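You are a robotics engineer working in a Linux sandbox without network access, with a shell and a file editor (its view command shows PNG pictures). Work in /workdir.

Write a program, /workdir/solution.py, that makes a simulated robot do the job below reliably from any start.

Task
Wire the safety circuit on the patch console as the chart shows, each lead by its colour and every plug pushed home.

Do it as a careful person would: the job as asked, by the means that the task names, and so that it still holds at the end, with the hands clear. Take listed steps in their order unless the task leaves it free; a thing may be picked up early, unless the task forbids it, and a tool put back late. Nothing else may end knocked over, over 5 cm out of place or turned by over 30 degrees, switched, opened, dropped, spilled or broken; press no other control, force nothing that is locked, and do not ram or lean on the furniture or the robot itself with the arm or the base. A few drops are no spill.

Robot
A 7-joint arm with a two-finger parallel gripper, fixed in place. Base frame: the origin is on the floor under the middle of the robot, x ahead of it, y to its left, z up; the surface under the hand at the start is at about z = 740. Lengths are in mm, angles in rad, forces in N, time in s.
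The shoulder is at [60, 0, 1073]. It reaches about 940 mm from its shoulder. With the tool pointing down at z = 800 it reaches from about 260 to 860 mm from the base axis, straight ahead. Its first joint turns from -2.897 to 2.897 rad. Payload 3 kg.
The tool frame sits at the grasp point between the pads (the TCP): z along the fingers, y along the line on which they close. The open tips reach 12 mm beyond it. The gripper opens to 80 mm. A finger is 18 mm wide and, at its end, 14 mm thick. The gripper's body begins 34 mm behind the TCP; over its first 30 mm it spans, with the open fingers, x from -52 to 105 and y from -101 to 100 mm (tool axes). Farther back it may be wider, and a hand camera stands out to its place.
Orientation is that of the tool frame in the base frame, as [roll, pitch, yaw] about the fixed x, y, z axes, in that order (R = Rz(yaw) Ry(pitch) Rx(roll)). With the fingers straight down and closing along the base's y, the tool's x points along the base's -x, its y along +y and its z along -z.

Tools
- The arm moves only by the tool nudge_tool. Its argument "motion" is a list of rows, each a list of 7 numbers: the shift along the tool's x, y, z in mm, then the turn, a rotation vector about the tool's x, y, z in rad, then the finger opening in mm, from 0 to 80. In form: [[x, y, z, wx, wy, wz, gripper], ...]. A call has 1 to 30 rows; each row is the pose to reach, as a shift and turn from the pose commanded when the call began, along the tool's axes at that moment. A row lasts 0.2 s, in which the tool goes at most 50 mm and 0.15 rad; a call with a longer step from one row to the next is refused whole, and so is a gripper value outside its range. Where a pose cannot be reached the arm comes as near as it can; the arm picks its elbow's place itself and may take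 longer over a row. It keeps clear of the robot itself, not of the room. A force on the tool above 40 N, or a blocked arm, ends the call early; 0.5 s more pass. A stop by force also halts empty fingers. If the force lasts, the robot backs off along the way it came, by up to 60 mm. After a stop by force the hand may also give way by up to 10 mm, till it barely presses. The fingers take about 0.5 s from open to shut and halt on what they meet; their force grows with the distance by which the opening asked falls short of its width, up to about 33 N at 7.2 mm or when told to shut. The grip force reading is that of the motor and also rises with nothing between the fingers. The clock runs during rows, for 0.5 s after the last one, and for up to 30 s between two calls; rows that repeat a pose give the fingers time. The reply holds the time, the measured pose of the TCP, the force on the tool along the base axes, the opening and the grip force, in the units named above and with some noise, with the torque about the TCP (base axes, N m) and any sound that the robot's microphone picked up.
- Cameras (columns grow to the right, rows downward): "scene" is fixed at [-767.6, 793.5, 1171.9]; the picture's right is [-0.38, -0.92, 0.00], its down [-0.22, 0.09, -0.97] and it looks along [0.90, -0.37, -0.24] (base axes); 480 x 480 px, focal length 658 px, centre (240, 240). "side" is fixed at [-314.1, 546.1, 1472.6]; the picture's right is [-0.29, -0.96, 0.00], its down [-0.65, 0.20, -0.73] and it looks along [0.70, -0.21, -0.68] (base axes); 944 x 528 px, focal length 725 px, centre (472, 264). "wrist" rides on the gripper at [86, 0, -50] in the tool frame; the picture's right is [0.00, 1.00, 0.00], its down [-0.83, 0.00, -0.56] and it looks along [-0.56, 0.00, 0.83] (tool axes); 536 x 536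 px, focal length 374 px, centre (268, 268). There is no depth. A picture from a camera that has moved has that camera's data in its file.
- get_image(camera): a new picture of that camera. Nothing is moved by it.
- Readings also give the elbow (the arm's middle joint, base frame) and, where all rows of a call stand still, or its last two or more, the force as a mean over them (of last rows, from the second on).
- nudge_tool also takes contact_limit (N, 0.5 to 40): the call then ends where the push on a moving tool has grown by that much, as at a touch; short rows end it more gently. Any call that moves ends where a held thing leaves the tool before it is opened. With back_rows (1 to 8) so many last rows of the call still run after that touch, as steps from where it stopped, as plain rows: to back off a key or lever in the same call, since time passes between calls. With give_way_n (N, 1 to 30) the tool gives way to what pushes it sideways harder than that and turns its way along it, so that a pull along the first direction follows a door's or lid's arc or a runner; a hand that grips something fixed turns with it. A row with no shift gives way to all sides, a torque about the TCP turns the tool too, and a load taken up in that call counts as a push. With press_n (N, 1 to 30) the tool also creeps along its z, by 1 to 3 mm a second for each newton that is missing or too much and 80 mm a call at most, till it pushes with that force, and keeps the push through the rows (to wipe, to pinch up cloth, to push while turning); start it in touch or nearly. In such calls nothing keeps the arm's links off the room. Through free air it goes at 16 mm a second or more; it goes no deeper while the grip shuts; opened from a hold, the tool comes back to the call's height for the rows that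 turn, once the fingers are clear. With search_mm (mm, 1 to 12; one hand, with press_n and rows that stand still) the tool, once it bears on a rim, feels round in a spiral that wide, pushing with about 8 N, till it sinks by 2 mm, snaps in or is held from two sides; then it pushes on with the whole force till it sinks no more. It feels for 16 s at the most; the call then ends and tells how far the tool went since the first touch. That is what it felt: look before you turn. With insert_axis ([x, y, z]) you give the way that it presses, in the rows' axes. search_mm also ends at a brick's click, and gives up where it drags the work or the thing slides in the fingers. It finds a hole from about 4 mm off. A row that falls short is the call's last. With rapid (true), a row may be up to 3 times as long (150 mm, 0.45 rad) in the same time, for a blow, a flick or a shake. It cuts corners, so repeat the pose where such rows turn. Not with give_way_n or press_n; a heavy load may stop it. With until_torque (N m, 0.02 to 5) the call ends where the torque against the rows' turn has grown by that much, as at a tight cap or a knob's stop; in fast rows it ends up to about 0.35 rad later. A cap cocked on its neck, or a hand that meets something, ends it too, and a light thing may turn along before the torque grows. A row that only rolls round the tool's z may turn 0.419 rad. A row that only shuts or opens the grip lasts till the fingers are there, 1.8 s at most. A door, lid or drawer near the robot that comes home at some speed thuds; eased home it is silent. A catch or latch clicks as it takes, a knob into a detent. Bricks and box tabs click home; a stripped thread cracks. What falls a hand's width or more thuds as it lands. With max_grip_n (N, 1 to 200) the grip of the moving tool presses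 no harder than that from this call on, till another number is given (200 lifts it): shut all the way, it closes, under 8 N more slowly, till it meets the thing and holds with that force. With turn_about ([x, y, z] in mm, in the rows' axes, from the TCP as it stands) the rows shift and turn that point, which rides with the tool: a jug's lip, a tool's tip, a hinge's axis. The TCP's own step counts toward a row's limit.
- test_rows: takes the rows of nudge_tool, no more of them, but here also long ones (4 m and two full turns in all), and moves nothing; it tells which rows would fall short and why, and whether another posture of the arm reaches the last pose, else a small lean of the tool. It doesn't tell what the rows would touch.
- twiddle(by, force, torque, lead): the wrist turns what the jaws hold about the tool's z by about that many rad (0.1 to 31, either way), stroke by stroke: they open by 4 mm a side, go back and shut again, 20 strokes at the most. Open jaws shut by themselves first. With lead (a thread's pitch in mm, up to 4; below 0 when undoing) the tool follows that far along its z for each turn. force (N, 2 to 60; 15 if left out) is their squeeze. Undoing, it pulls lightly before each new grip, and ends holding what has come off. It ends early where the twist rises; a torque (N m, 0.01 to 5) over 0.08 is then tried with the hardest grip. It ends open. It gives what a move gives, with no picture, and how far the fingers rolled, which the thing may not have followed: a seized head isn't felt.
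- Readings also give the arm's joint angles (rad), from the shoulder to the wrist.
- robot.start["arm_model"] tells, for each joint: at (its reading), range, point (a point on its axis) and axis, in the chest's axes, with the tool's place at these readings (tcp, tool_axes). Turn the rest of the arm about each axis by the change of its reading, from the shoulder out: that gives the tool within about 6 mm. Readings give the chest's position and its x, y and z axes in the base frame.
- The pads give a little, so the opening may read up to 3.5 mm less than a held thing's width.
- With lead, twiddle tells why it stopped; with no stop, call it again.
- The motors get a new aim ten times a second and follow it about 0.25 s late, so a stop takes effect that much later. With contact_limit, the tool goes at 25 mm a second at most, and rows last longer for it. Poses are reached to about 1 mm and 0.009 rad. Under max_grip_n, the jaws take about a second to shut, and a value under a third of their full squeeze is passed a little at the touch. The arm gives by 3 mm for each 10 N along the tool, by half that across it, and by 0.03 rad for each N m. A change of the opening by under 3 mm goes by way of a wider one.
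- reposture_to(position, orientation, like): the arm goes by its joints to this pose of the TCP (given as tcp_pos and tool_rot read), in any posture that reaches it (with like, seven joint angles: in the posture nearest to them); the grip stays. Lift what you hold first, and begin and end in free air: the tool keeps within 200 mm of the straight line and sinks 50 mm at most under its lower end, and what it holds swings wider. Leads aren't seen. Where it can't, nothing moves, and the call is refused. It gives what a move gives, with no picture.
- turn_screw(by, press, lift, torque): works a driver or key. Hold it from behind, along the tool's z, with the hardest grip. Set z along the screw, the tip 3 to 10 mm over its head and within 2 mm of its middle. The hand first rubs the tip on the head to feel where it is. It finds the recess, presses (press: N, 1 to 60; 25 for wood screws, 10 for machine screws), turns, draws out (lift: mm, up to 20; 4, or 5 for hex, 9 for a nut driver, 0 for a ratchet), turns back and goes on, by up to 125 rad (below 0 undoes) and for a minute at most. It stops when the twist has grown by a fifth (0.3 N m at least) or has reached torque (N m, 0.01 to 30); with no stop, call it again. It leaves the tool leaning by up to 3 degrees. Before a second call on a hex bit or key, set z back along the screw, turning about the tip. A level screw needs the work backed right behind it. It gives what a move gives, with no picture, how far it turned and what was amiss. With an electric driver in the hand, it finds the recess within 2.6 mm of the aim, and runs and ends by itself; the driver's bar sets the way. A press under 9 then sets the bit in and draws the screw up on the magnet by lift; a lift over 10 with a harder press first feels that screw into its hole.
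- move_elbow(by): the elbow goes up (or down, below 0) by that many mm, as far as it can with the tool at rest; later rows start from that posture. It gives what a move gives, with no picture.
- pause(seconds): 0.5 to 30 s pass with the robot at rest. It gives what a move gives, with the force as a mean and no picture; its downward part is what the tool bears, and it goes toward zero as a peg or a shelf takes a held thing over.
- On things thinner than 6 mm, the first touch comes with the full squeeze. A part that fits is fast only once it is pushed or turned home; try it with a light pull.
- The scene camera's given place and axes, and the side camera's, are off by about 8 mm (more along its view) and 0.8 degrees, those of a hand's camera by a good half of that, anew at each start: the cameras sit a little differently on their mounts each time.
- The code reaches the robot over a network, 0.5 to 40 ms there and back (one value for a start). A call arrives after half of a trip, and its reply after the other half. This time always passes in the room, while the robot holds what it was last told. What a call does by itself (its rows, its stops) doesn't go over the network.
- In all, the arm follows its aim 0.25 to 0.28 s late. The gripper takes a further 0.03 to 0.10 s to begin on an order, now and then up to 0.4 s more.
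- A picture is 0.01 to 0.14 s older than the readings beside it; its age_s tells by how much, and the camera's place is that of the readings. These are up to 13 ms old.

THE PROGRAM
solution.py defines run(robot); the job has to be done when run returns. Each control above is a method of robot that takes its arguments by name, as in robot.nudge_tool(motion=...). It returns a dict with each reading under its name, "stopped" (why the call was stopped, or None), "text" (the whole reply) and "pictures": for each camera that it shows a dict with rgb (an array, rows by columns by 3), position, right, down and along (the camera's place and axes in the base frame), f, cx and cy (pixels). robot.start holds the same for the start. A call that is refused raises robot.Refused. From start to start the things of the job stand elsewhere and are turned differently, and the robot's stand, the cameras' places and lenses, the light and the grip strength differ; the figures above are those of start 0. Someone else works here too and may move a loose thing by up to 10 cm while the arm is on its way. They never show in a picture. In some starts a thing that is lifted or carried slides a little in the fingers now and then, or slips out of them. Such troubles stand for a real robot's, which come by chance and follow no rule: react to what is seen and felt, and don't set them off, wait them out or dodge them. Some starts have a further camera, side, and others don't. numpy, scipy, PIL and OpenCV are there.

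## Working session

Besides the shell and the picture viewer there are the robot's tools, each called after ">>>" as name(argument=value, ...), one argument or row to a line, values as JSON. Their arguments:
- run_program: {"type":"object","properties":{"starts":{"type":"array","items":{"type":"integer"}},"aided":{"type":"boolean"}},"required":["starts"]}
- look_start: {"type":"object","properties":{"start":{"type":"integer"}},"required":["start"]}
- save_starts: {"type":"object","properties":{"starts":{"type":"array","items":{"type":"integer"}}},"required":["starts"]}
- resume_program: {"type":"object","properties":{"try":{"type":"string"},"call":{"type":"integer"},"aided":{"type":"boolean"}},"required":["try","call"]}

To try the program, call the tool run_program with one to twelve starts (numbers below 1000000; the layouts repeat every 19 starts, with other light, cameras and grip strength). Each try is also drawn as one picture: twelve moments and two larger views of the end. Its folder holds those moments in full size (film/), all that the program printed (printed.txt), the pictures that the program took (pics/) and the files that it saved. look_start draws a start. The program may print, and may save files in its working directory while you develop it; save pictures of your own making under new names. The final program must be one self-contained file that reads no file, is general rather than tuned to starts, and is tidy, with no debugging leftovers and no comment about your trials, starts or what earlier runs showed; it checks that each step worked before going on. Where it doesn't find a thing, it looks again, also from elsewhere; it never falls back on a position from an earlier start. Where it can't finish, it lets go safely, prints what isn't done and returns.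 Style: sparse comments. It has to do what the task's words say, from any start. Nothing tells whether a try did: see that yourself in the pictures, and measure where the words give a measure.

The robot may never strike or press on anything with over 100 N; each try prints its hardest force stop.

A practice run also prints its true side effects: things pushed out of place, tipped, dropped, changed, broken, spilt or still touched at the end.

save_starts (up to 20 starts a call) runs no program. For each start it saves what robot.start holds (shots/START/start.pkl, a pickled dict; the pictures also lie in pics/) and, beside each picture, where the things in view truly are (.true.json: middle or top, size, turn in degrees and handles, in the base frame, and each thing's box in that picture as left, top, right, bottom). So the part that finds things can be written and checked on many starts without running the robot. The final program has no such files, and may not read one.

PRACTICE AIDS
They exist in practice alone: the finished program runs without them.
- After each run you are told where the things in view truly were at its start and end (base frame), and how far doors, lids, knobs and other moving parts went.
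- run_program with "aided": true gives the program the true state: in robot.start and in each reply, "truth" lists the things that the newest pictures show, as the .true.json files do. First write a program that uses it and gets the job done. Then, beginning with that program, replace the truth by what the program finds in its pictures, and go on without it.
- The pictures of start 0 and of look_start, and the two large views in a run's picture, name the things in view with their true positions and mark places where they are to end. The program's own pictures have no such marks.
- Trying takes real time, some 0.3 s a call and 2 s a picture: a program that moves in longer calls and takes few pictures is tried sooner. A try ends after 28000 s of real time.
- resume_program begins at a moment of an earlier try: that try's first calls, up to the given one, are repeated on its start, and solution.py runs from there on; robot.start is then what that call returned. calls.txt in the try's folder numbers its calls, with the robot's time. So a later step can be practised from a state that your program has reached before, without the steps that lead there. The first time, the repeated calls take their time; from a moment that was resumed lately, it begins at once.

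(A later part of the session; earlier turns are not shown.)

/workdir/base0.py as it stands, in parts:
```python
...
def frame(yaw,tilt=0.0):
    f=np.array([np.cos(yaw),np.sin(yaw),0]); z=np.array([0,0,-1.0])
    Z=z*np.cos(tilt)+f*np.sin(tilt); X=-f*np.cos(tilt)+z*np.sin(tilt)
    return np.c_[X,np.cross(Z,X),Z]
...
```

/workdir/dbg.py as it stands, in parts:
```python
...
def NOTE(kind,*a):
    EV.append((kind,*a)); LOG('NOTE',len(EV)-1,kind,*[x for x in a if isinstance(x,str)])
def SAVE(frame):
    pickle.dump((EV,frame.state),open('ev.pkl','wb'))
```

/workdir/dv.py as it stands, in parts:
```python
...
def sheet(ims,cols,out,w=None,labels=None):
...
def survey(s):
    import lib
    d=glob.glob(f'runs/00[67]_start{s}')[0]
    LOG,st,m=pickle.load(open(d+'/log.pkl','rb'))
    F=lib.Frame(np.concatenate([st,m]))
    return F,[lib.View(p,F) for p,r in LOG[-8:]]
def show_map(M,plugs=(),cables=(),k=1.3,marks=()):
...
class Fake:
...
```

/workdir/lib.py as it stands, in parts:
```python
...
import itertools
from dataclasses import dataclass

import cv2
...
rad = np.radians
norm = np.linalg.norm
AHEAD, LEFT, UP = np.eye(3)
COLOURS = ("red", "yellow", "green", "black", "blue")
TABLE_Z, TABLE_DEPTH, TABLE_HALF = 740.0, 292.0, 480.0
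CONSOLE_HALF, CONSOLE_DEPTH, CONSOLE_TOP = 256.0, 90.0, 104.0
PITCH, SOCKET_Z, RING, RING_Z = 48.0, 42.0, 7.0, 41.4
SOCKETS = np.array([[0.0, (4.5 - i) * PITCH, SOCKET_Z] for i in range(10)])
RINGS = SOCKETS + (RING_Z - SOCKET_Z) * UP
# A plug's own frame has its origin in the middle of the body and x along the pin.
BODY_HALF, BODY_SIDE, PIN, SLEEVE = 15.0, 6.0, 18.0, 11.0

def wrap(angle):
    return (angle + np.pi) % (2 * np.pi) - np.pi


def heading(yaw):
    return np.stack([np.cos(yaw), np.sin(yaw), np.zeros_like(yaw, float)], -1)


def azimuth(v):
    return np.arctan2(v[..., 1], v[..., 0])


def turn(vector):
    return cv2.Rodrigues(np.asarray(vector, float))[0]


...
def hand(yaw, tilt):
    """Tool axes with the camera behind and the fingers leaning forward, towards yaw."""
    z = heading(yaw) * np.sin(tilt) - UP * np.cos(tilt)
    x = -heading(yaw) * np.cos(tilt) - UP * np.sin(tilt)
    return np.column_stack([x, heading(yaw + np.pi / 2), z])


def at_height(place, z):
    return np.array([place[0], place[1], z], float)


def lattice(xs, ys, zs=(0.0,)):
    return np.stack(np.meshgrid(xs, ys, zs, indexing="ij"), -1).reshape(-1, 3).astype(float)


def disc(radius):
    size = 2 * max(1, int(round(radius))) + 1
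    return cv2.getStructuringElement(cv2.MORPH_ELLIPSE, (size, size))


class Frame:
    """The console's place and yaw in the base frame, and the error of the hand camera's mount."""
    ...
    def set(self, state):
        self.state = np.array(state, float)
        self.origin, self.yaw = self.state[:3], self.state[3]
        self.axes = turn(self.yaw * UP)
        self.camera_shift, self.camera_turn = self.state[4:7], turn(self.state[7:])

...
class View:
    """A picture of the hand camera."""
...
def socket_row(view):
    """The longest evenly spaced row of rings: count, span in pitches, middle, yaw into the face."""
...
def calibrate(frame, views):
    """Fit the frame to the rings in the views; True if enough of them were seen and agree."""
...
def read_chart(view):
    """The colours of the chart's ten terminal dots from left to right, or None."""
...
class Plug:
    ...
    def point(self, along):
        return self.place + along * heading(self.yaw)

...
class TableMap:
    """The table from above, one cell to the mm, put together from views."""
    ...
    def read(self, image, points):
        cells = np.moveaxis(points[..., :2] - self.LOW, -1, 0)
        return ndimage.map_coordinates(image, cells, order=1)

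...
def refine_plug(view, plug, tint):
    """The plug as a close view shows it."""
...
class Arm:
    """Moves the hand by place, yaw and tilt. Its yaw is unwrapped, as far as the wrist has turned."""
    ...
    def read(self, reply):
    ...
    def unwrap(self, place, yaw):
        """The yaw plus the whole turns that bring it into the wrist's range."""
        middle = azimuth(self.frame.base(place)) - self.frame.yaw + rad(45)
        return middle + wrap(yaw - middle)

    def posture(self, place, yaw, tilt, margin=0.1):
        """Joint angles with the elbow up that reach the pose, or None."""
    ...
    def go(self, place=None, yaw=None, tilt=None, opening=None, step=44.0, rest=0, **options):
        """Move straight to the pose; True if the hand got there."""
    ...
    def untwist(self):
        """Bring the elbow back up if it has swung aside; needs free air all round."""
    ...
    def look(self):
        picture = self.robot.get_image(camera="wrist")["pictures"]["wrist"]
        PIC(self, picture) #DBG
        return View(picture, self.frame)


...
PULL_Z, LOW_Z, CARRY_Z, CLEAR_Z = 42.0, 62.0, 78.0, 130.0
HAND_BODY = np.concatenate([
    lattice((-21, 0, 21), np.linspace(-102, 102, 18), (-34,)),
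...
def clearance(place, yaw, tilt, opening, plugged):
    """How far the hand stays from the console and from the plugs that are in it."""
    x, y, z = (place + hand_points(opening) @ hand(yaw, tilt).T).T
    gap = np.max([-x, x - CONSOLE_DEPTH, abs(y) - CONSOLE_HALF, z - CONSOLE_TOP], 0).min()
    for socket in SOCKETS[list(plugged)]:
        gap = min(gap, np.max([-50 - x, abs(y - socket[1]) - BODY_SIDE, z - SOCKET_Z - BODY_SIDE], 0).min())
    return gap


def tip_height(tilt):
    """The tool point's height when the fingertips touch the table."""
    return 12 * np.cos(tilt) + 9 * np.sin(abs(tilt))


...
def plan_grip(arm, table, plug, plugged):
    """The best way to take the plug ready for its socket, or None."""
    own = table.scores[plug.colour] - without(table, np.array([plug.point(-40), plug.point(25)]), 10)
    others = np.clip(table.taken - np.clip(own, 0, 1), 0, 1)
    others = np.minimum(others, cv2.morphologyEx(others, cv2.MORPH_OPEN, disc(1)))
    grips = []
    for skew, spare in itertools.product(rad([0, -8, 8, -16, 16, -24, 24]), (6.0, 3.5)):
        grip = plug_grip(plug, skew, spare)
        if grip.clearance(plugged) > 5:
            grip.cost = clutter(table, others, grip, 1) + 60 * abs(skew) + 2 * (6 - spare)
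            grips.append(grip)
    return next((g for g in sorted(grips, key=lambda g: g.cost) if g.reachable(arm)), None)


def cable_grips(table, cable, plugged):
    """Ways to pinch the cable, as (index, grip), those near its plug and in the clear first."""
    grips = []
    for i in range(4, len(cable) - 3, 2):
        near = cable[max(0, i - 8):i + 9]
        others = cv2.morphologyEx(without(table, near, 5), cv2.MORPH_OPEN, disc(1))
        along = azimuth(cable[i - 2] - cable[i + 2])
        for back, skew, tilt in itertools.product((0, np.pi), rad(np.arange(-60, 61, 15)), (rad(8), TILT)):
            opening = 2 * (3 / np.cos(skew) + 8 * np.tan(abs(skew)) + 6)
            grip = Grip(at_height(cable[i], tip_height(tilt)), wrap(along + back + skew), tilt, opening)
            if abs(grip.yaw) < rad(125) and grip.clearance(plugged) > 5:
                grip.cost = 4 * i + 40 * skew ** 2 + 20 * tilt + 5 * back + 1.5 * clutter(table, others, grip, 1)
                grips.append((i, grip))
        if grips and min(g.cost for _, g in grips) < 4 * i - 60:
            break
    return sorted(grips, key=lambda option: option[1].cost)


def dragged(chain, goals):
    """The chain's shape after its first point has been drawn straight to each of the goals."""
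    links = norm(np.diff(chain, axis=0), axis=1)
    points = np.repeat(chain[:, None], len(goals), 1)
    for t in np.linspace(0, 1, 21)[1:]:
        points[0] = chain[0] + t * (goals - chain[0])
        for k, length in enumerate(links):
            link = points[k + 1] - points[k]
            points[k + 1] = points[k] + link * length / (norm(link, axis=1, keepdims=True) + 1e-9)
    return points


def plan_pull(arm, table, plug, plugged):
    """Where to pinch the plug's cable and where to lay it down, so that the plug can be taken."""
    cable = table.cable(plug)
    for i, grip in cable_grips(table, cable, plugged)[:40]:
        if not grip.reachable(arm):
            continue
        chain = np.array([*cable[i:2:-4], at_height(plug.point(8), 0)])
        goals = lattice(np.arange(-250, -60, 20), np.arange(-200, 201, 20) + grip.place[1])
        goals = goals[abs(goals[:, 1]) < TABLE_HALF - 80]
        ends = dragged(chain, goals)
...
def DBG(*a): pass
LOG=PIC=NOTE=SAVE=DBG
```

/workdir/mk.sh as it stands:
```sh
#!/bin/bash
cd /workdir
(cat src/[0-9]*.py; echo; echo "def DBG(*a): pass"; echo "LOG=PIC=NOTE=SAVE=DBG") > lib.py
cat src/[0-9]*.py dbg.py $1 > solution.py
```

View /workdir/view/a.png

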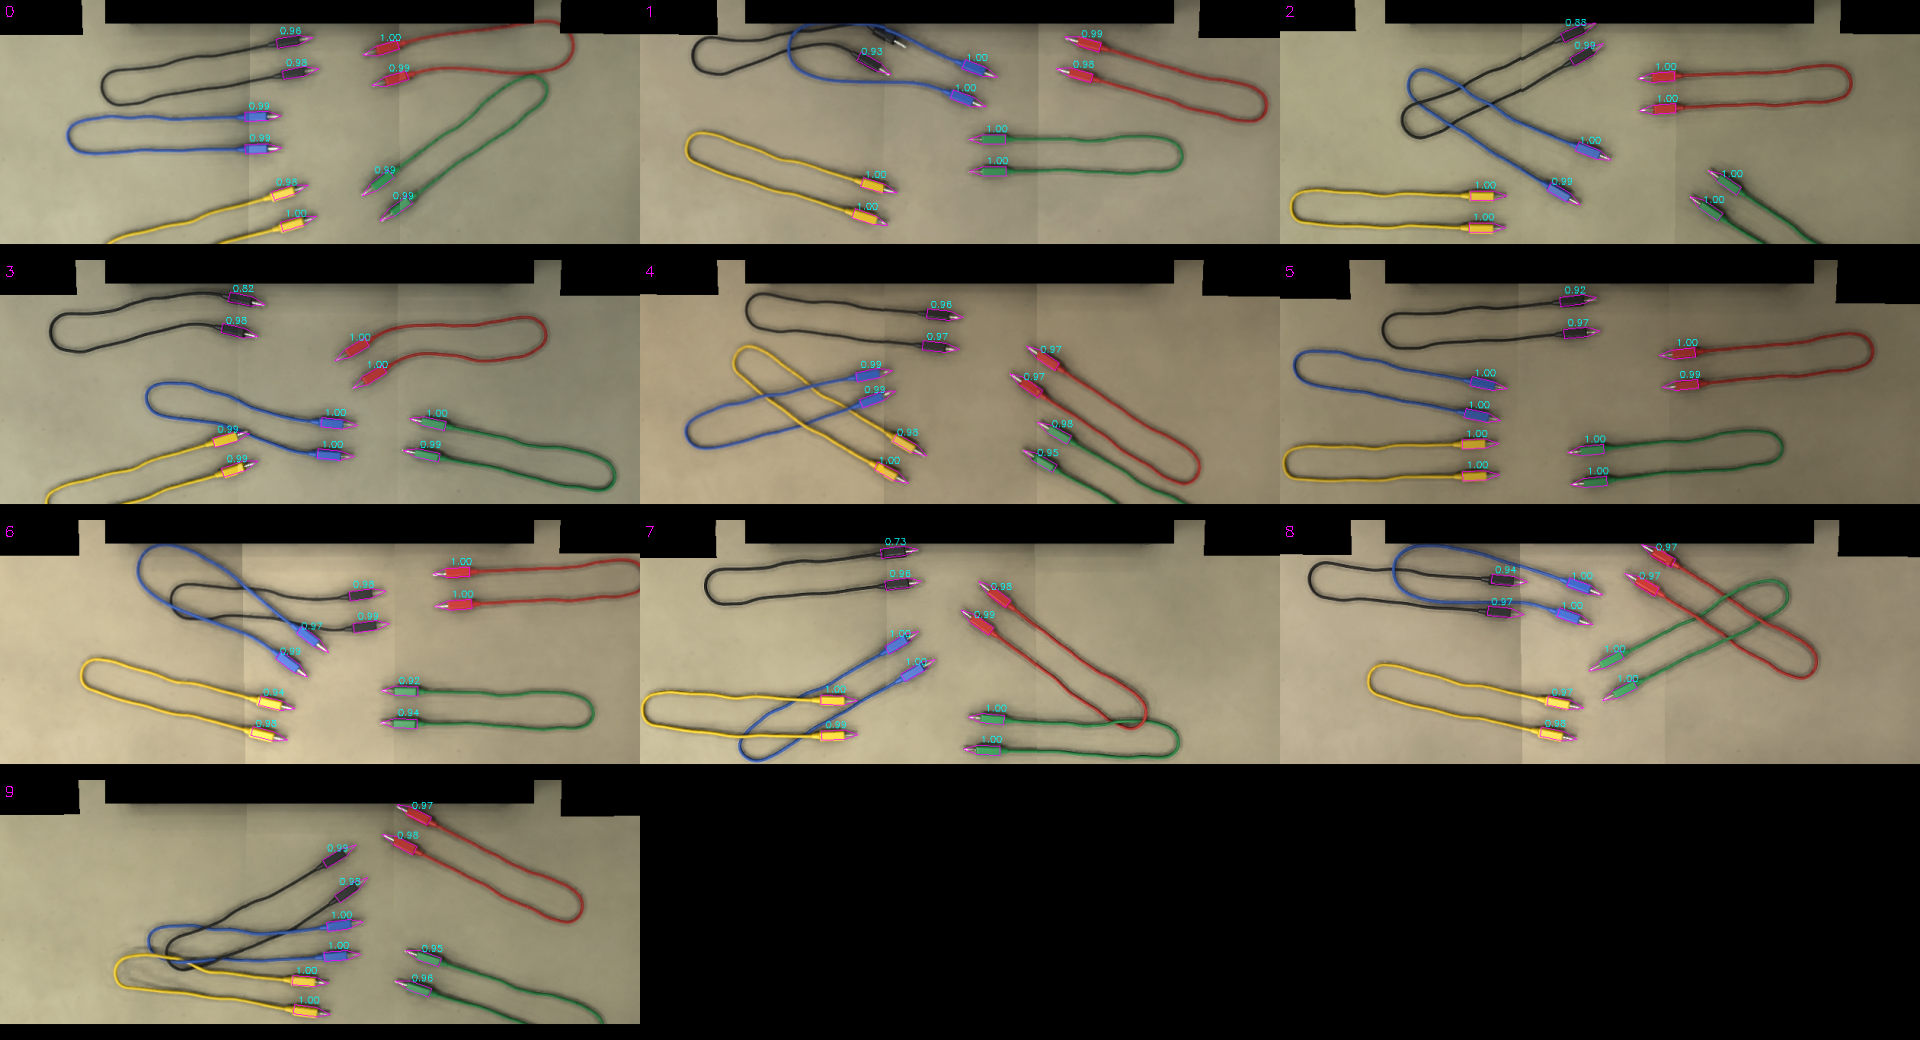

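View /workdir/view/b.png

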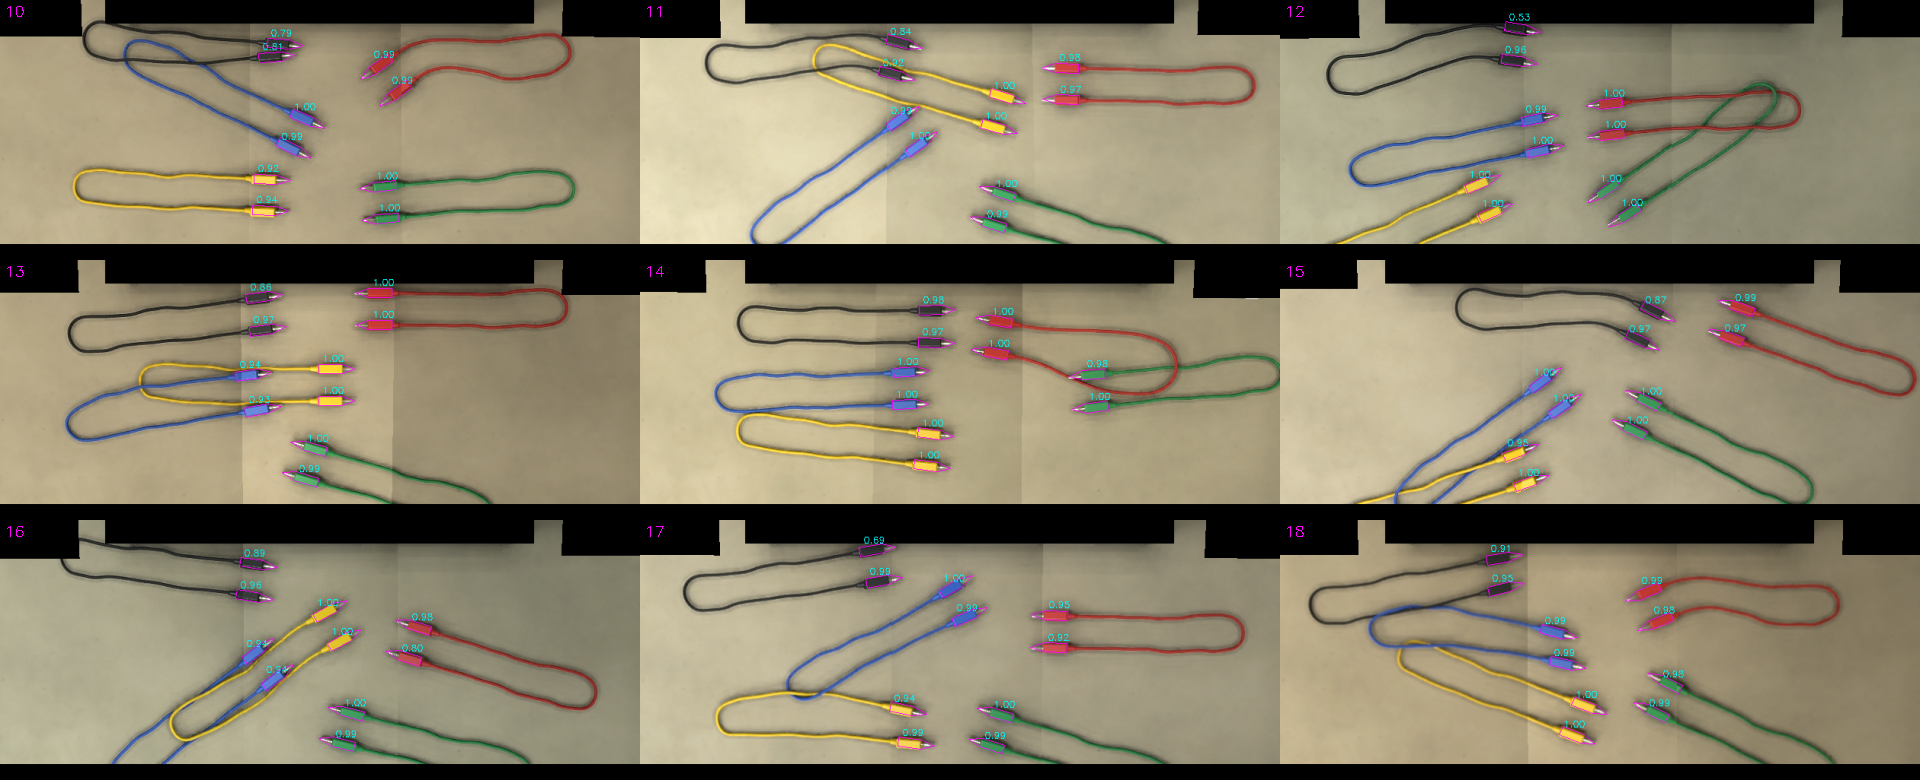

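```bash
cd /workdir && cat > src/50_plan.py <<'EOF'


# A plug is held with the fingers leaning forward, so that the hand passes over the console.
TILT, GRIP_BACK = rad(25), 9.0
LOOK_TILT, CARRY_TILT = rad(5), rad(14)
GRIP_Z, OVER_CABLE_Z = 16.0, 20.0
PULL_Z, LOW_Z, CARRY_Z, CLEAR_Z = 42.0, 62.0, 78.0, 130.0
HAND_BODY = np.concatenate([
    lattice((-21, 0, 21), np.linspace(-102, 102, 18), (-34,)),
    lattice((-21, 21), np.linspace(-102, 102, 5), (-60, -85, -110)),
    lattice((-53, -38), (-24, -8, 8, 24), (-43, -60, -80)),
    lattice((70, 92), (-15, 0, 15), (-47,)),
    lattice((106,), (-15, 0, 15), (-62, -80)),
])


def hand_points(opening):
    half = opening / 2
    sides = np.array([[0, half, 12], [0, half + 14, 12], [0, half + 18, -8], [0, half + 34, -28]])
    fingers = np.concatenate([sides * (1, y, 1) + x * AHEAD for y in (-1, 1) for x in (-9, 0, 9)])
    return np.concatenate([HAND_BODY, fingers])


def tip_height(tilt):
    """The tool point's height when the fingertips touch the table."""
    return 12 * np.cos(tilt) + 9 * np.sin(abs(tilt))


@dataclass
class Grip:
    place: np.ndarray
    yaw: float
    tilt: float
    opening: float
    cost: float = 0.0

    def above(self, z):
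        """The place at this height from which the fingers slide in lengthwise."""
        return self.place + (z - self.place[2]) * (UP - np.tan(self.tilt) * heading(self.yaw))

    def clearance(self, plugged):
        """How far the hand stays from the console and from the plugs that are in it."""
        x, y, z = (self.place + hand_points(self.opening) @ hand(self.yaw, self.tilt).T).T
        gap = np.max([-x, x - CONSOLE_DEPTH, abs(y) - CONSOLE_HALF, z - CONSOLE_TOP], 0).min()
        for socket in SOCKETS[list(plugged)]:
            gap = min(gap, np.max([-50 - x, abs(y - socket[1]) - BODY_SIDE, z - SOCKET_Z - BODY_SIDE], 0).min())
        return gap

    def fits(self, plugged):
        return min(self.clearance(plugged), replace(self, place=self.above(LOW_Z)).clearance(plugged)) > 5

    def reachable(self, arm):
        poses = ((at_height(self.place, CLEAR_Z), min(self.tilt, LOOK_TILT)),
                 (self.above(LOW_Z), self.tilt), (self.place, self.tilt))
        return all(arm.posture(place, self.yaw, tilt) is not None for place, tilt in poses)


def area(table, image, origin, yaw, along, across):
    """The mm2 that the image marks in two strips, mirrored about the line from origin along yaw."""
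    ys = np.arange(across[0] + 1, across[1], 2.0)
    points = lattice(np.arange(along[0] + 1, along[1], 2.0), np.concatenate([-ys, ys]))
    return 4 * table.read(image, origin + points @ turn(yaw * UP).T).sum()


def clutter(table, image, grip):
    """The mm2 that the image marks where the fingers come down and close."""
    return area(table, image, grip.place, grip.yaw, (-12, 14), (0, grip.opening / 2 + 16))


def besides(table, colour, line, radius):
    """What lies on the table apart from the thing of this colour that runs along the line."""
    band = np.zeros(table.taken.shape, np.uint8)
    cells = np.round(np.array(line)[:, :2] - table.LOW).astype(np.int32)[:, ::-1]
    cv2.polylines(band, [np.ascontiguousarray(cells)], False, 1, int(2 * radius))
    rest = np.max([score * (1 - band * (c == colour)) for c, score in table.scores.items()], 0)
    return cv2.morphologyEx(rest, cv2.MORPH_OPEN, disc(1))


def round_plug(table, plug):
    return besides(table, plug.colour, [plug.point(-36), plug.point(20)], 8)


def plug_grip(plug, skew=0.0, spare=5.0, z=GRIP_Z):
    opening = 2 * (BODY_SIDE / np.cos(skew) + 11 * np.tan(abs(skew)) + spare)
    return Grip(at_height(plug.point(-GRIP_BACK), z), plug.yaw + skew, TILT, opening)


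def plan_grip(arm, table, plug, plugged):
    """The best way to take the plug ready for its socket, or None."""
    others = round_plug(table, plug)
    bodies = cv2.morphologyEx(others, cv2.MORPH_OPEN, disc(4))
    covered = area(table, others, plug.place, plug.yaw, (-18, 6), (0, 4))
    grips = []
    for skew, spare in itertools.product(rad([0, -8, 8, -16, 16, -24, 24]), (6.0, 3.5)):
        grip = plug_grip(plug, skew, spare)
        if grip.fits(plugged):
            cables = clutter(table, others, grip)
            if cables > 30:
                grip = plug_grip(plug, skew, spare, OVER_CABLE_Z)
            grip.cost = (min(cables, 26 + 0.13 * cables) + 3 * clutter(table, bodies, grip) + 4 * covered
                         + 60 * abs(skew) + 2 * (6 - spare))
            grips.append(grip)
    return next((g for g in sorted(grips, key=lambda g: g.cost) if g.reachable(arm)), None)


def cable_grips(table, colour, cable, plugged, tried):
    """Ways to pinch the cable, as (index, grip), those near its plug and in the clear first."""
    for i in range(4, min(len(cable) - 3, 70), 2):
        others = besides(table, colour, cable[max(0, i - 8):i + 9], 5)
        along = azimuth(cable[i - 2] - cable[i + 2])
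        grips = []
        for back, skew, tilt in itertools.product((0, np.pi), rad(np.arange(-60, 61, 15)), rad([8, 25, -18])):
            opening = 2 * (3 / np.cos(skew) + 8 * np.tan(abs(skew)) + 5)
            grip = Grip(at_height(cable[i], tip_height(tilt) + 0.3), wrap(along + back + skew), tilt, opening)
            if abs(grip.yaw) < rad(125) and grip.clearance(plugged) > 5:
                grip.cost = (4 * i + 40 * skew ** 2 + 40 * abs(tilt - rad(8)) + 5 * back
                             + 1.5 * clutter(table, others, grip) + 120 * tried(grip.place))
                grips.append(grip)
        for grip in sorted(grips, key=lambda g: g.cost)[:12]:
            yield i, grip


def dragged(chain, goals):
    """The chain's shape after its first point has been drawn straight to each of the goals."""
    links = norm(np.diff(chain, axis=0), axis=1)
    points = np.repeat(chain[:, None], len(goals), 1)
    for t in np.linspace(0, 1, 21)[1:]:
        points[0] = chain[0] + t * (goals - chain[0])
        for k, length in enumerate(links):
            link = points[k + 1] - points[k]
            points[k + 1] = points[k] + link * length / (norm(link, axis=1, keepdims=True) + 1e-9)
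    return points


def resting_cost(table, others, plug, plugged):
    """How poor a place this is for a plug that is to be taken from there."""
    grip = plug_grip(plug, spare=12)
    crowd = area(table, others, plug.place, plug.yaw, (-35, 25), (0, 36))
    return (3 * max(0, 30 - grip.clearance(plugged)) + 0.2 * crowd + 20 * max(0, abs(plug.yaw) - 0.5)
            + max(0, -220 - plug.place[0]) + max(0, abs(plug.place[1]) - 300))


def within_tether(places, anchor, length):
    """Which places a cable of this length reaches with ease from a socket, if it is in one."""
    return np.full(len(places), True) if anchor is None else norm(places - anchor + 40 * AHEAD, axis=1) < length - 80


def plan_pull(arm, table, plug, cable, plugged, anchor, tried):
    """Where to pinch the plug's cable and where to lay it down, so that the plug can be taken."""
    pinches = sorted(cable_grips(table, plug.colour, cable, plugged, tried), key=lambda pinch: pinch[1].cost)
    pinches = (pinch for pinch in pinches[:250] if pinch[1].fits(plugged) and pinch[1].reachable(arm))
    for i, grip in itertools.islice(pinches, 8):
        chain = np.array([*cable[i:2:-4], at_height(plug.point(8), 0)])
        inward = cable[i - 2] - cable[i + 2]
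        goals = lattice(np.arange(-250, -60, 20), np.arange(-260, 261, 20) + grip.place[1])
        goals = goals[(abs(goals[:, 1]) < TABLE_HALF - 70) & within_tether(goals, anchor, CABLE - 4 * i)]
        ends = dragged(chain, goals)
        others = besides(table, plug.colour, [plug.point(20), *cable[:i + 10]], 9)
        options = []
        for goal, last, end in zip(goals, ends[-2], ends[-1]):
            yaw = azimuth(end - last)
            laid = Plug(plug.colour, end - 8 * heading(yaw), yaw)
            pushed = max(0, (goal - chain[0]) @ inward / norm(inward))
            stays = max(0, 45 - norm((laid.place - plug.place)[:2]))
            cost = resting_cost(table, others, laid, plugged) + 0.08 * norm(goal - chain[0]) + 0.3 * pushed + stays
            options.append((cost, goal, laid))
        for _, goal, laid in sorted(options, key=lambda option: option[0])[:50]:
            line = azimuth(laid.place - goal) + (0 if heading(grip.yaw) @ inward > 0 else np.pi)
            yaw = grip.yaw + np.clip(wrap(line - grip.yaw), -1, 1)
            down = Grip(at_height(goal, grip.place[2] + 8), yaw, min(grip.tilt, rad(8)), 24)
            path = [Grip(at_height(grip.place + t * (down.place - grip.place), PULL_Z),
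                         grip.yaw + t * (yaw - grip.yaw), grip.tilt + t * (down.tilt - grip.tilt), 5)
                    for t in np.linspace(0, 1, 9)]
            if (min(g.clearance(plugged) for g in [*path, down]) > 4
                    and down.reachable(arm) and plug_grip(laid).reachable(arm)):
                return grip, down
    return None


def plan_rest(arm, table, colour, plugged, anchor):
    """A clear place near the hand to lay down the plug that it holds."""
    places = lattice(np.arange(-230, -90, 20), np.arange(-320, 321, 20))
    plugs = [Plug(colour, place, 0.0) for place in places[within_tether(places, anchor, CABLE)]]
    plugs.sort(key=lambda p: resting_cost(table, table.taken, p, plugged) + 0.12 * norm(p.place - arm.place))
    return next((grip for grip in map(plug_grip, plugs[:60]) if grip.reachable(arm)), None)
EOF
cat > src/60_job.py <<'EOF'


class Trouble(Exception):
    """A step that didn't work out."""


class Job:
    def __init__(self, robot):
        self.frame = Frame()
        self.arm = Arm(robot, self.frame)
        self.chart = None
        self.plugged = set()
        self.table = None
        self.attempts = []

    def look_from(self, place, yaw, tilt):
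        self.arm.go(place, yaw, tilt, opening=80, rest=1)
        return self.arm.look()

    def find_console(self):
        view = View(self.arm.robot.start["pictures"]["wrist"], self.frame)
        sweep = azimuth(self.arm.place) + rad(np.array([0, 35, -35, 70, -70, 105, -105]))
        for yaw in sweep:
            for _ in range(3):
                count, span, middle, facing = socket_row(view)
                if count >= 8 and span == len(RINGS) - 1:
                    self.frame.set([*middle[:2], TABLE_Z, facing, *np.zeros(6)])
                    return
                if count < 5:
                    break
                view = self.look_from(middle - 190 * heading(facing) + 340 * UP, facing, rad(8))
            view = self.look_from(400 * heading(yaw) + 390 * UP, yaw, rad(8))
        raise Trouble("the console wasn't found")

    def study_console(self):
        """Read the chart, and measure the console and the camera's mount from several sides."""
        views = []
        for x, y, z in ((-110, 0, 440), (-70, -70, 420), (-70, 70, 420), (-30, 0, 400), (-150, 0, 470)):
            views.append(self.look_from((x, y, z), 0, rad(22)))
            self.chart = read_chart(views[-1])
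            if self.chart:
                break
        else:
            raise Trouble("the chart couldn't be read")
        for shift in (0, 25):
            for x, y, z, yaw, tilt in ((-110, 110, 170, -25, 10), (-75, 0, 120, 0, 18), (-110, -110, 170, 25, 10)):
                views.append(self.look_from((x - shift, y, z + shift), rad(yaw), rad(tilt)))
            above = self.look_down()
            if calibrate(self.frame, views + above):
                self.table = TableMap(above)
                return
        raise Trouble("the sockets couldn't be measured")

    def look_down(self):
        sides = (-220, 0, 220) if self.arm.place[1] < 0 else (220, 0, -220)
        views = []
        for y in sides:
            views.append(self.look_from((-112, y, 290), 0, rad(-20)))
            if y == 0:
                self.arm.untwist()
        return views

    def rise(self):
        arm = self.arm
        here = Grip(arm.place, arm.yaw, max(arm.tilt, 0), arm.opening)
        if arm.place[2] < LOW_Z:
            arm.go(here.above(LOW_Z + 10), step=20)
        arm.go(at_height(arm.place, max(arm.place[2], CLEAR_Z + 20)), tilt=min(arm.tilt, LOOK_TILT))

    def settle(self, place, yaw, tilt, within):
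        for _ in range(4):
            self.arm.go(place, yaw, tilt, rest=1)
            if norm((self.arm.place - place) * (0.6, 1, 1)) < within:
                return True
        return norm(self.arm.place - place) < 2 * within

    def hover(self, grip):
        """Look at the place of a grip from close above."""
        if not self.arm.go(at_height(grip.place, CLEAR_Z), grip.yaw, min(grip.tilt, LOOK_TILT), opening=80, rest=1):
            raise Trouble("out of reach")
        view = self.arm.look()
        return view, TableMap([view])

    def close_on(self, grip):
        arm = self.arm
        if not (arm.go(grip.above(LOW_Z), grip.yaw, grip.tilt, opening=grip.opening)
                and arm.go(grip.above(grip.place[2] + 15), step=12, rest=1)
                and self.settle(grip.above(grip.place[2] + 15), grip.yaw, grip.tilt, 1.2)):
            raise Trouble("the way down is blocked")
        arm.go(grip.place, step=3, rest=1, contact_limit=6)
        if arm.force[2] > 2:
            arm.go(arm.place + (0.5 + 0.3 * arm.force[2]) * UP)
        arm.grip(0)

    def pull(self, colour, grip, down):
        """Draw a plug into the clear by its cable."""
        arm = self.arm
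        _, near = self.hover(grip)
        offsets = np.arange(-6, 6.1, 0.5)
        line = grip.place + np.outer(offsets, heading(grip.yaw + np.pi / 2))
        seen = ndimage.gaussian_filter1d(near.read(near.scores[colour], line), 3)
        if seen.max() < 0.4:
            raise Trouble("the cable has moved")
        self.close_on(replace(grip, place=line[np.argmax(seen - 0.02 * abs(offsets))]))
        if arm.width < 1.2:
            raise Trouble("the cable was missed")
        if arm.go(at_height(arm.place, PULL_Z), contact_limit=SNAG):
            arm.go(at_height(down.place, PULL_Z), down.yaw, down.tilt, contact_limit=SNAG)
        arm.look() #DBG
        arm.go(at_height(arm.place, down.place[2]), step=4, contact_limit=SNAG)
        arm.grip(down.opening)
        self.rise()

    def take(self, plug, grip, bold):
        """Pick the plug up; gives how far its axis is below the tool point."""
        arm = self.arm
        view, near = self.hover(grip)
        again = [p for p in near.plugs(plug.colour) if norm(p.place - plug.place) < 14]
        seen = refine_plug(view, again[0] if again else plug, near.tint)
        NOTE("refined", plug.__dict__, seen.__dict__, f"{seen.place - plug.place} {np.degrees(seen.yaw - plug.yaw):.1f} {seen.score:.2f}") #DBG
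        if seen.score < 0.35 or abs(wrap(seen.yaw - plug.yaw)) > 0.5:
            raise Trouble("the plug has moved")
        grip = plan_grip(arm, near, seen, self.plugged)
        LOG("grip", grip) #DBG
        if grip is None or grip.cost > CROWDED + 30 and not bold:
            raise Trouble("the plug is covered")
        self.close_on(grip)
        arm.look() #DBG
        if not 9.5 < arm.width < 12.6:
            raise Trouble("the plug isn't square in the fingers")
        drop = arm.place[2] - BODY_SIDE
        over_pin = area(near, round_plug(near, seen), seen.place, seen.yaw, (4, 34), (0, 6))
        if over_pin > 30 or seen.point(BODY_HALF + PIN)[0] > -60:
            arm.go(arm.place - 35 * heading(grip.yaw) + 7 * UP, contact_limit=SNAG)
        if not arm.go(replace(grip, place=arm.place).above(LOW_Z), contact_limit=SNAG):
            raise Trouble("the lead is caught")
        arm.look() #DBG
        return drop

    def carry(self, place, yaw=0.0):
        """Bring the held plug to a place, above the plugs that are in the console; True if it got there."""
        arm = self.arm
        start, goal = at_height(arm.place, CARRY_Z), at_height(place, CARRY_Z)
        turned = arm.unwrap(goal, yaw)
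        legs = [(start, arm.yaw), (goal, yaw)]
        if any(Grip(start + t * (goal - start), arm.yaw + t * (turned - arm.yaw), CARRY_TILT, 12).clearance(self.plugged) < 4
               for t in np.linspace(0, 1, 12)):
            legs[1:1] = [((min(start[0], -130), start[1], CARRY_Z), arm.yaw), ((-130, goal[1], CARRY_Z), yaw)]
        for k, (place, yaw) in enumerate(legs):
            if not arm.go(place, yaw, CARRY_TILT if k else None, contact_limit=SNAG) and (k or arm.stopped):
                return False
        return True

    def push(self, index):
        """Push the held plug on into its socket; True if it snapped home."""
        arm = self.arm
        arm.go(arm.place + (-BODY_HALF - GRIP_BACK + 8 - arm.place[0]) * AHEAD, step=2, rest=1, contact_limit=20)
        NOTE("pushed", f"{arm.place - SOCKETS[index]} {arm.heard}") #DBG
        return "snap" in arm.heard

    def insert(self, index, drop):
        arm = self.arm
        home = SOCKETS[index] + (-BODY_HALF - GRIP_BACK, 0, drop)
        if not self.carry(home - 75 * AHEAD):
            raise Trouble("the lead is caught")
        arm.look() #DBG
        arm.go(home + (-45, 0, 12), 0, TILT, step=20, rest=1)
        arm.look() #DBG
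        self.settle(home - (PIN + 6) * AHEAD, 0, TILT, 0.7)
        arm.look() #DBG
        if arm.width < 9:
            raise Trouble("the plug has slipped out")
        arm.heard = ""
        arm.go(arm.place + 13 * AHEAD, step=2, rest=1, contact_limit=8)
        if arm.place[0] < home[0] - PIN + 3.5:
            NOTE("search") #DBG
            arm.go(rest=3, press_n=12, search_mm=5, insert_axis=(AHEAD @ arm.axes).tolist())
        if not self.push(index) and arm.place[0] > home[0] - 10:
            # A plug that sits askew in the fingers binds; let go, and the socket sets it straight.
            arm.grip(20)
            self.settle((arm.place[0] - 1, home[1], SOCKET_Z + GRIP_Z - BODY_SIDE), 0, TILT, 0.7)
            arm.grip(0)
            arm.look() #DBG
            self.push(index)
        if "snap" not in arm.heard:
            arm.go(arm.place - 30 * AHEAD, step=10)
            raise Trouble("the plug didn't snap home")
        arm.grip(24)
        self.plugged.add(index)
        arm.go(arm.place + (-22, 0, 25), step=15)
        self.rise()

    def let_go(self, colour):
        """Lay down whatever is held, away from the console, and lift the hand."""
        arm = self.arm
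        if arm.opening == 0 and arm.width > 1.2 and arm.place[2] > 30:
            rest = plan_rest(arm, self.table, colour, self.plugged, self.anchor(colour))
            if rest and self.carry(rest.place):
                arm.go(at_height(arm.place, LOW_Z), tilt=TILT)
            else:
                arm.go((min(arm.place[0], -130), *arm.place[1:]), contact_limit=SNAG)
            arm.go(at_height(arm.place, GRIP_Z + 3), step=4, contact_limit=6)
        if arm.opening == 0:
            arm.grip(min(80, arm.width + 12))
        self.rise()

    def sockets(self, colour, plugged):
        return [i for i, c in enumerate(self.chart) if c == colour and (i in self.plugged) == plugged]

    def anchor(self, colour):
        return next((SOCKETS[i] for i in self.sockets(colour, True)), None)

    def socket_for(self, plug, mates):
        """Of two free sockets, the one that leaves the lead untwisted."""
        free = self.sockets(plug.colour, False)
        if len(free) == 2 and mates:
            pins = heading(plug.yaw) + heading(mates[0].yaw)
            return free[0] if np.cross(pins, plug.place - mates[0].place)[2] > 0 else free[1]
        return min(free, key=lambda i: abs(SOCKETS[i][1] - plug.place[1]))

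    def tried(self, colour, place):
        return sum(c == colour and norm((p - place)[:2]) < 12 for c, p in self.attempts)

    def choose(self):
        """The next thing to do, as a colour and a function."""
        table, arm = self.table, self.arm
        loose = {c: table.plugs(c)[:len(self.sockets(c, False))] for c in COLOURS}
        cables = {c: [table.cable(plug) for plug in plugs] for c, plugs in loose.items()}

        def turn_of(colour):
            """Leads on top and near the console go first, and a lead that is begun is finished."""
            over = set().union(*map(table.lying_on, loose[colour], cables[colour]))
            return (90 * sum(bool(loose[c]) for c in over) - 0.5 * max(p.place[0] for p in loose[colour])
                    - 120 * len(self.sockets(colour, True)) + 20 * sum(c == colour for c, _ in self.attempts))

        order = sorted((c for c in COLOURS if loose[c]), key=turn_of)
        every = [p.__dict__ for c in order for p in loose[c]] #DBG
        LOG("order", [(c, round(turn_of(c))) for c in order]) #DBG
        for bold, colour in itertools.product((False, True), order):
            plugs = loose[colour]
            ready = [(grip.cost + CROWDED * self.tried(colour, grip.place), plug, grip) for plug in plugs
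                     for grip in [plan_grip(arm, table, plug, self.plugged)] if grip]
            LOG("ready", colour, [(round(c), p.place[:2].round().tolist(), round(p.score, 2)) for c, p, g in ready]) #DBG
            ready = [option for option in ready if bold or option[0] < CROWDED]
            if ready:
                _, plug, grip = min(ready, key=lambda option: option[0] - 0.5 * option[1].place[0])
                index = self.socket_for(plug, [p for p in plugs if p is not plug])
                self.attempts.append((colour, grip.place))
                NOTE("take", table.rgb, every, [grip.place, SOCKETS[index]], colour) #DBG
                return colour, lambda: self.insert(index, self.take(plug, grip, bold))
            pulls = [plan_pull(arm, table, plug, cable, self.plugged, self.anchor(colour), partial(self.tried, colour))
                     for plug, cable in zip(plugs, cables[colour]) if not bold]
            if any(pulls):
                grip, down = min(filter(None, pulls), key=lambda pull: pull[0].cost)
                self.attempts.append((colour, grip.place))
                NOTE("pull", table.rgb, every, [grip.place, down.place], colour) #DBG
                return colour, lambda: self.pull(colour, grip, down)
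        NOTE("none", table.rgb, every, []) #DBG
        return None, None

    def wire(self):
        self.find_console()
        self.study_console()
        troubles = 0 #DBG
        for _ in range(30):
            colour, action = self.choose()
            if not action:
                break
            try:
                action()
            except Trouble as trouble:
                print(trouble) #DBG
                NOTE("trouble", str(trouble)) #DBG
                troubles += 1 #DBG
                self.let_go(colour)
            self.table = TableMap(self.look_down())
            if len(self.plugged) == len(SOCKETS) or troubles > 6:
                break
        NOTE("end", self.table.rgb, [], []) #DBG
        for y in (120, -120): self.look_from((-30, y, 180), 0, rad(-20)) #DBG
        print(sorted(self.plugged), _) #DBG


def run(robot):
    job = Job(robot)
    try:
        job.wire()
    finally:
        SAVE(job.frame) #DBG
EOF
python - <<'EOF'
p='/workdir/src/00_head.py'; s=open(p).read()
s=s.replace("from dataclasses import dataclass\n","from dataclasses import dataclass, replace\nfrom functools import partial\n")
s=s.replace("BODY_HALF, BODY_SIDE, PIN, SLEEVE = 15.0, 6.0, 18.0, 11.0","BODY_HALF, BODY_SIDE, PIN, SLEEVE, CABLE = 15.0, 6.0, 18.0, 11.0, 500.0")
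open(p,'w').write(s)
p='/workdir/src/50_plan.py'; s=open(p).read()
s=s.replace("HAND_BODY = np","SNAG = 7.0  # the pull in N at which a lead counts as caught\nCROWDED = 90.0  # the cost from which a plug is drawn into the clear before it is taken\nHAND_BODY = np",1)
open(p,'w').write(s)
EOF
cat > v8.py <<'EOF'
from dv import *
from lib import *
import time
np.set_printoptions(precision=1,suppress=True,linewidth=200)
ims=[]
for s in range(19):
    F,V=survey(s); calibrate(F,V[:7]); arm=Arm(Fake(s),F)
    M=TableMap(V[4:7]); P=[p for c in COLOURS for p in M.plugs(c)]
    out=[];marks=[]; t=time.time()
    for p in P:
        g=plan_grip(arm,M,p,[])
        if g and g.cost<CROWDED: out.append(f'{p.colour[:3]}:{g.cost:.0f}'+'^'*int(g.place[2]>17))
        else:
            r=plan_pull(arm,M,p,M.cable(p),[],None,lambda p:0); out.append(f'{p.colour[:3]}:'+(f'P{r[0].cost:.0f}' if r else 'NONE'))
            if r: marks.append((r[0].place,r[1].place))
    print(s,len(P),*out,f'{time.time()-t:.1f}s')
    ims.append(show_map(M,P,marks=marks)[30:,60:-60])
k=(0,1,3,4,10,11,12,14,15,16,18,8)
sheet([ims[i] for i in k],3,'view/a.png',w=640,labels=k)
EOF
./mk.sh; python v8.py
```

```text
0 10 red:P196 red:P85 yel:NONE yel:0 gre:0 gre:0 bla:P55 bla:P120 blu:0 blu:8 2.7s
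1 9 red:P55 red:P35 yel:0 yel:0 gre:0 gre:0 bla:P128 blu:P55 blu:P103 2.0s
2 10 red:P88 red:0 yel:0 yel:0 gre:1 gre:0 bla:P39 bla:P69 blu:2 blu:19 1.3s
3 10 red:26 red:P56 yel:45^ yel:0 gre:2 gre:P34 bla:P81 bla:P152 blu:1 blu:8 1.7s
4 10 red:0 red:0 yel:0 yel:0 gre:1 gre:5 bla:P68 bla:NONE blu:6 blu:37^ 0.5s
5 10 red:P56 red:0 yel:0 yel:0 gre:0 gre:1 bla:P69 bla:P207 blu:0 blu:0 1.1s
6 10 red:P63 red:P39 yel:17 yel:0 gre:1 gre:0 bla:0 bla:P53 blu:9 blu:P82 1.5s
7 10 red:0 red:17 yel:46^ yel:40^ gre:0 gre:6 bla:P76 bla:P164 blu:0 blu:0 0.8s
8 10 red:P27 red:P61 yel:0 yel:0 gre:0 gre:0 bla:P131 bla:P120 blu:P99 blu:P55 2.1s
9 10 red:P27 red:P61 yel:7 yel:0 gre:7 gre:1 bla:17 bla:0 blu:0 blu:22 1.0s
10 10 red:P211 red:P55 yel:0 yel:0 gre:0 gre:0 bla:P88 bla:P228 blu:8 blu:10 1.7s
11 10 red:P73 red:30 yel:P55 yel:8 gre:P34 gre:NONE bla:P123 bla:P172 blu:0 blu:0 3.8s
12 10 red:0 red:29 yel:P16 yel:10 gre:0 gre:P16 bla:P85 bla:P155 blu:0 blu:0 1.7s
13 10 red:P199 red:P112 yel:0 yel:0 gre:0 gre:6 bla:P69 bla:P159 blu:40^ blu:42^ 1.5s
14 10 red:P77 red:30 yel:0 yel:0 gre:37^ gre:38^ bla:P228 bla:P76 blu:0 blu:0 1.4s
15 10 red:P39 red:P27 yel:8 yel:39^ gre:0 gre:0 bla:P68 bla:P271 blu:0 blu:0 1.7s
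16 10 red:0 red:0 yel:0 yel:8 gre:2 gre:7 bla:P84 bla:NONE blu:39^ blu:40^ 0.7s
17 10 red:P39 red:0 yel:0 yel:0 gre:0 gre:6 bla:P76 bla:P139 blu:P27 blu:0 1.5s
18 10 red:P105 red:P55 yel:8 yel:0 gre:P34 gre:0 bla:P74 bla:NONE blu:52 blu:8 1.7s
```

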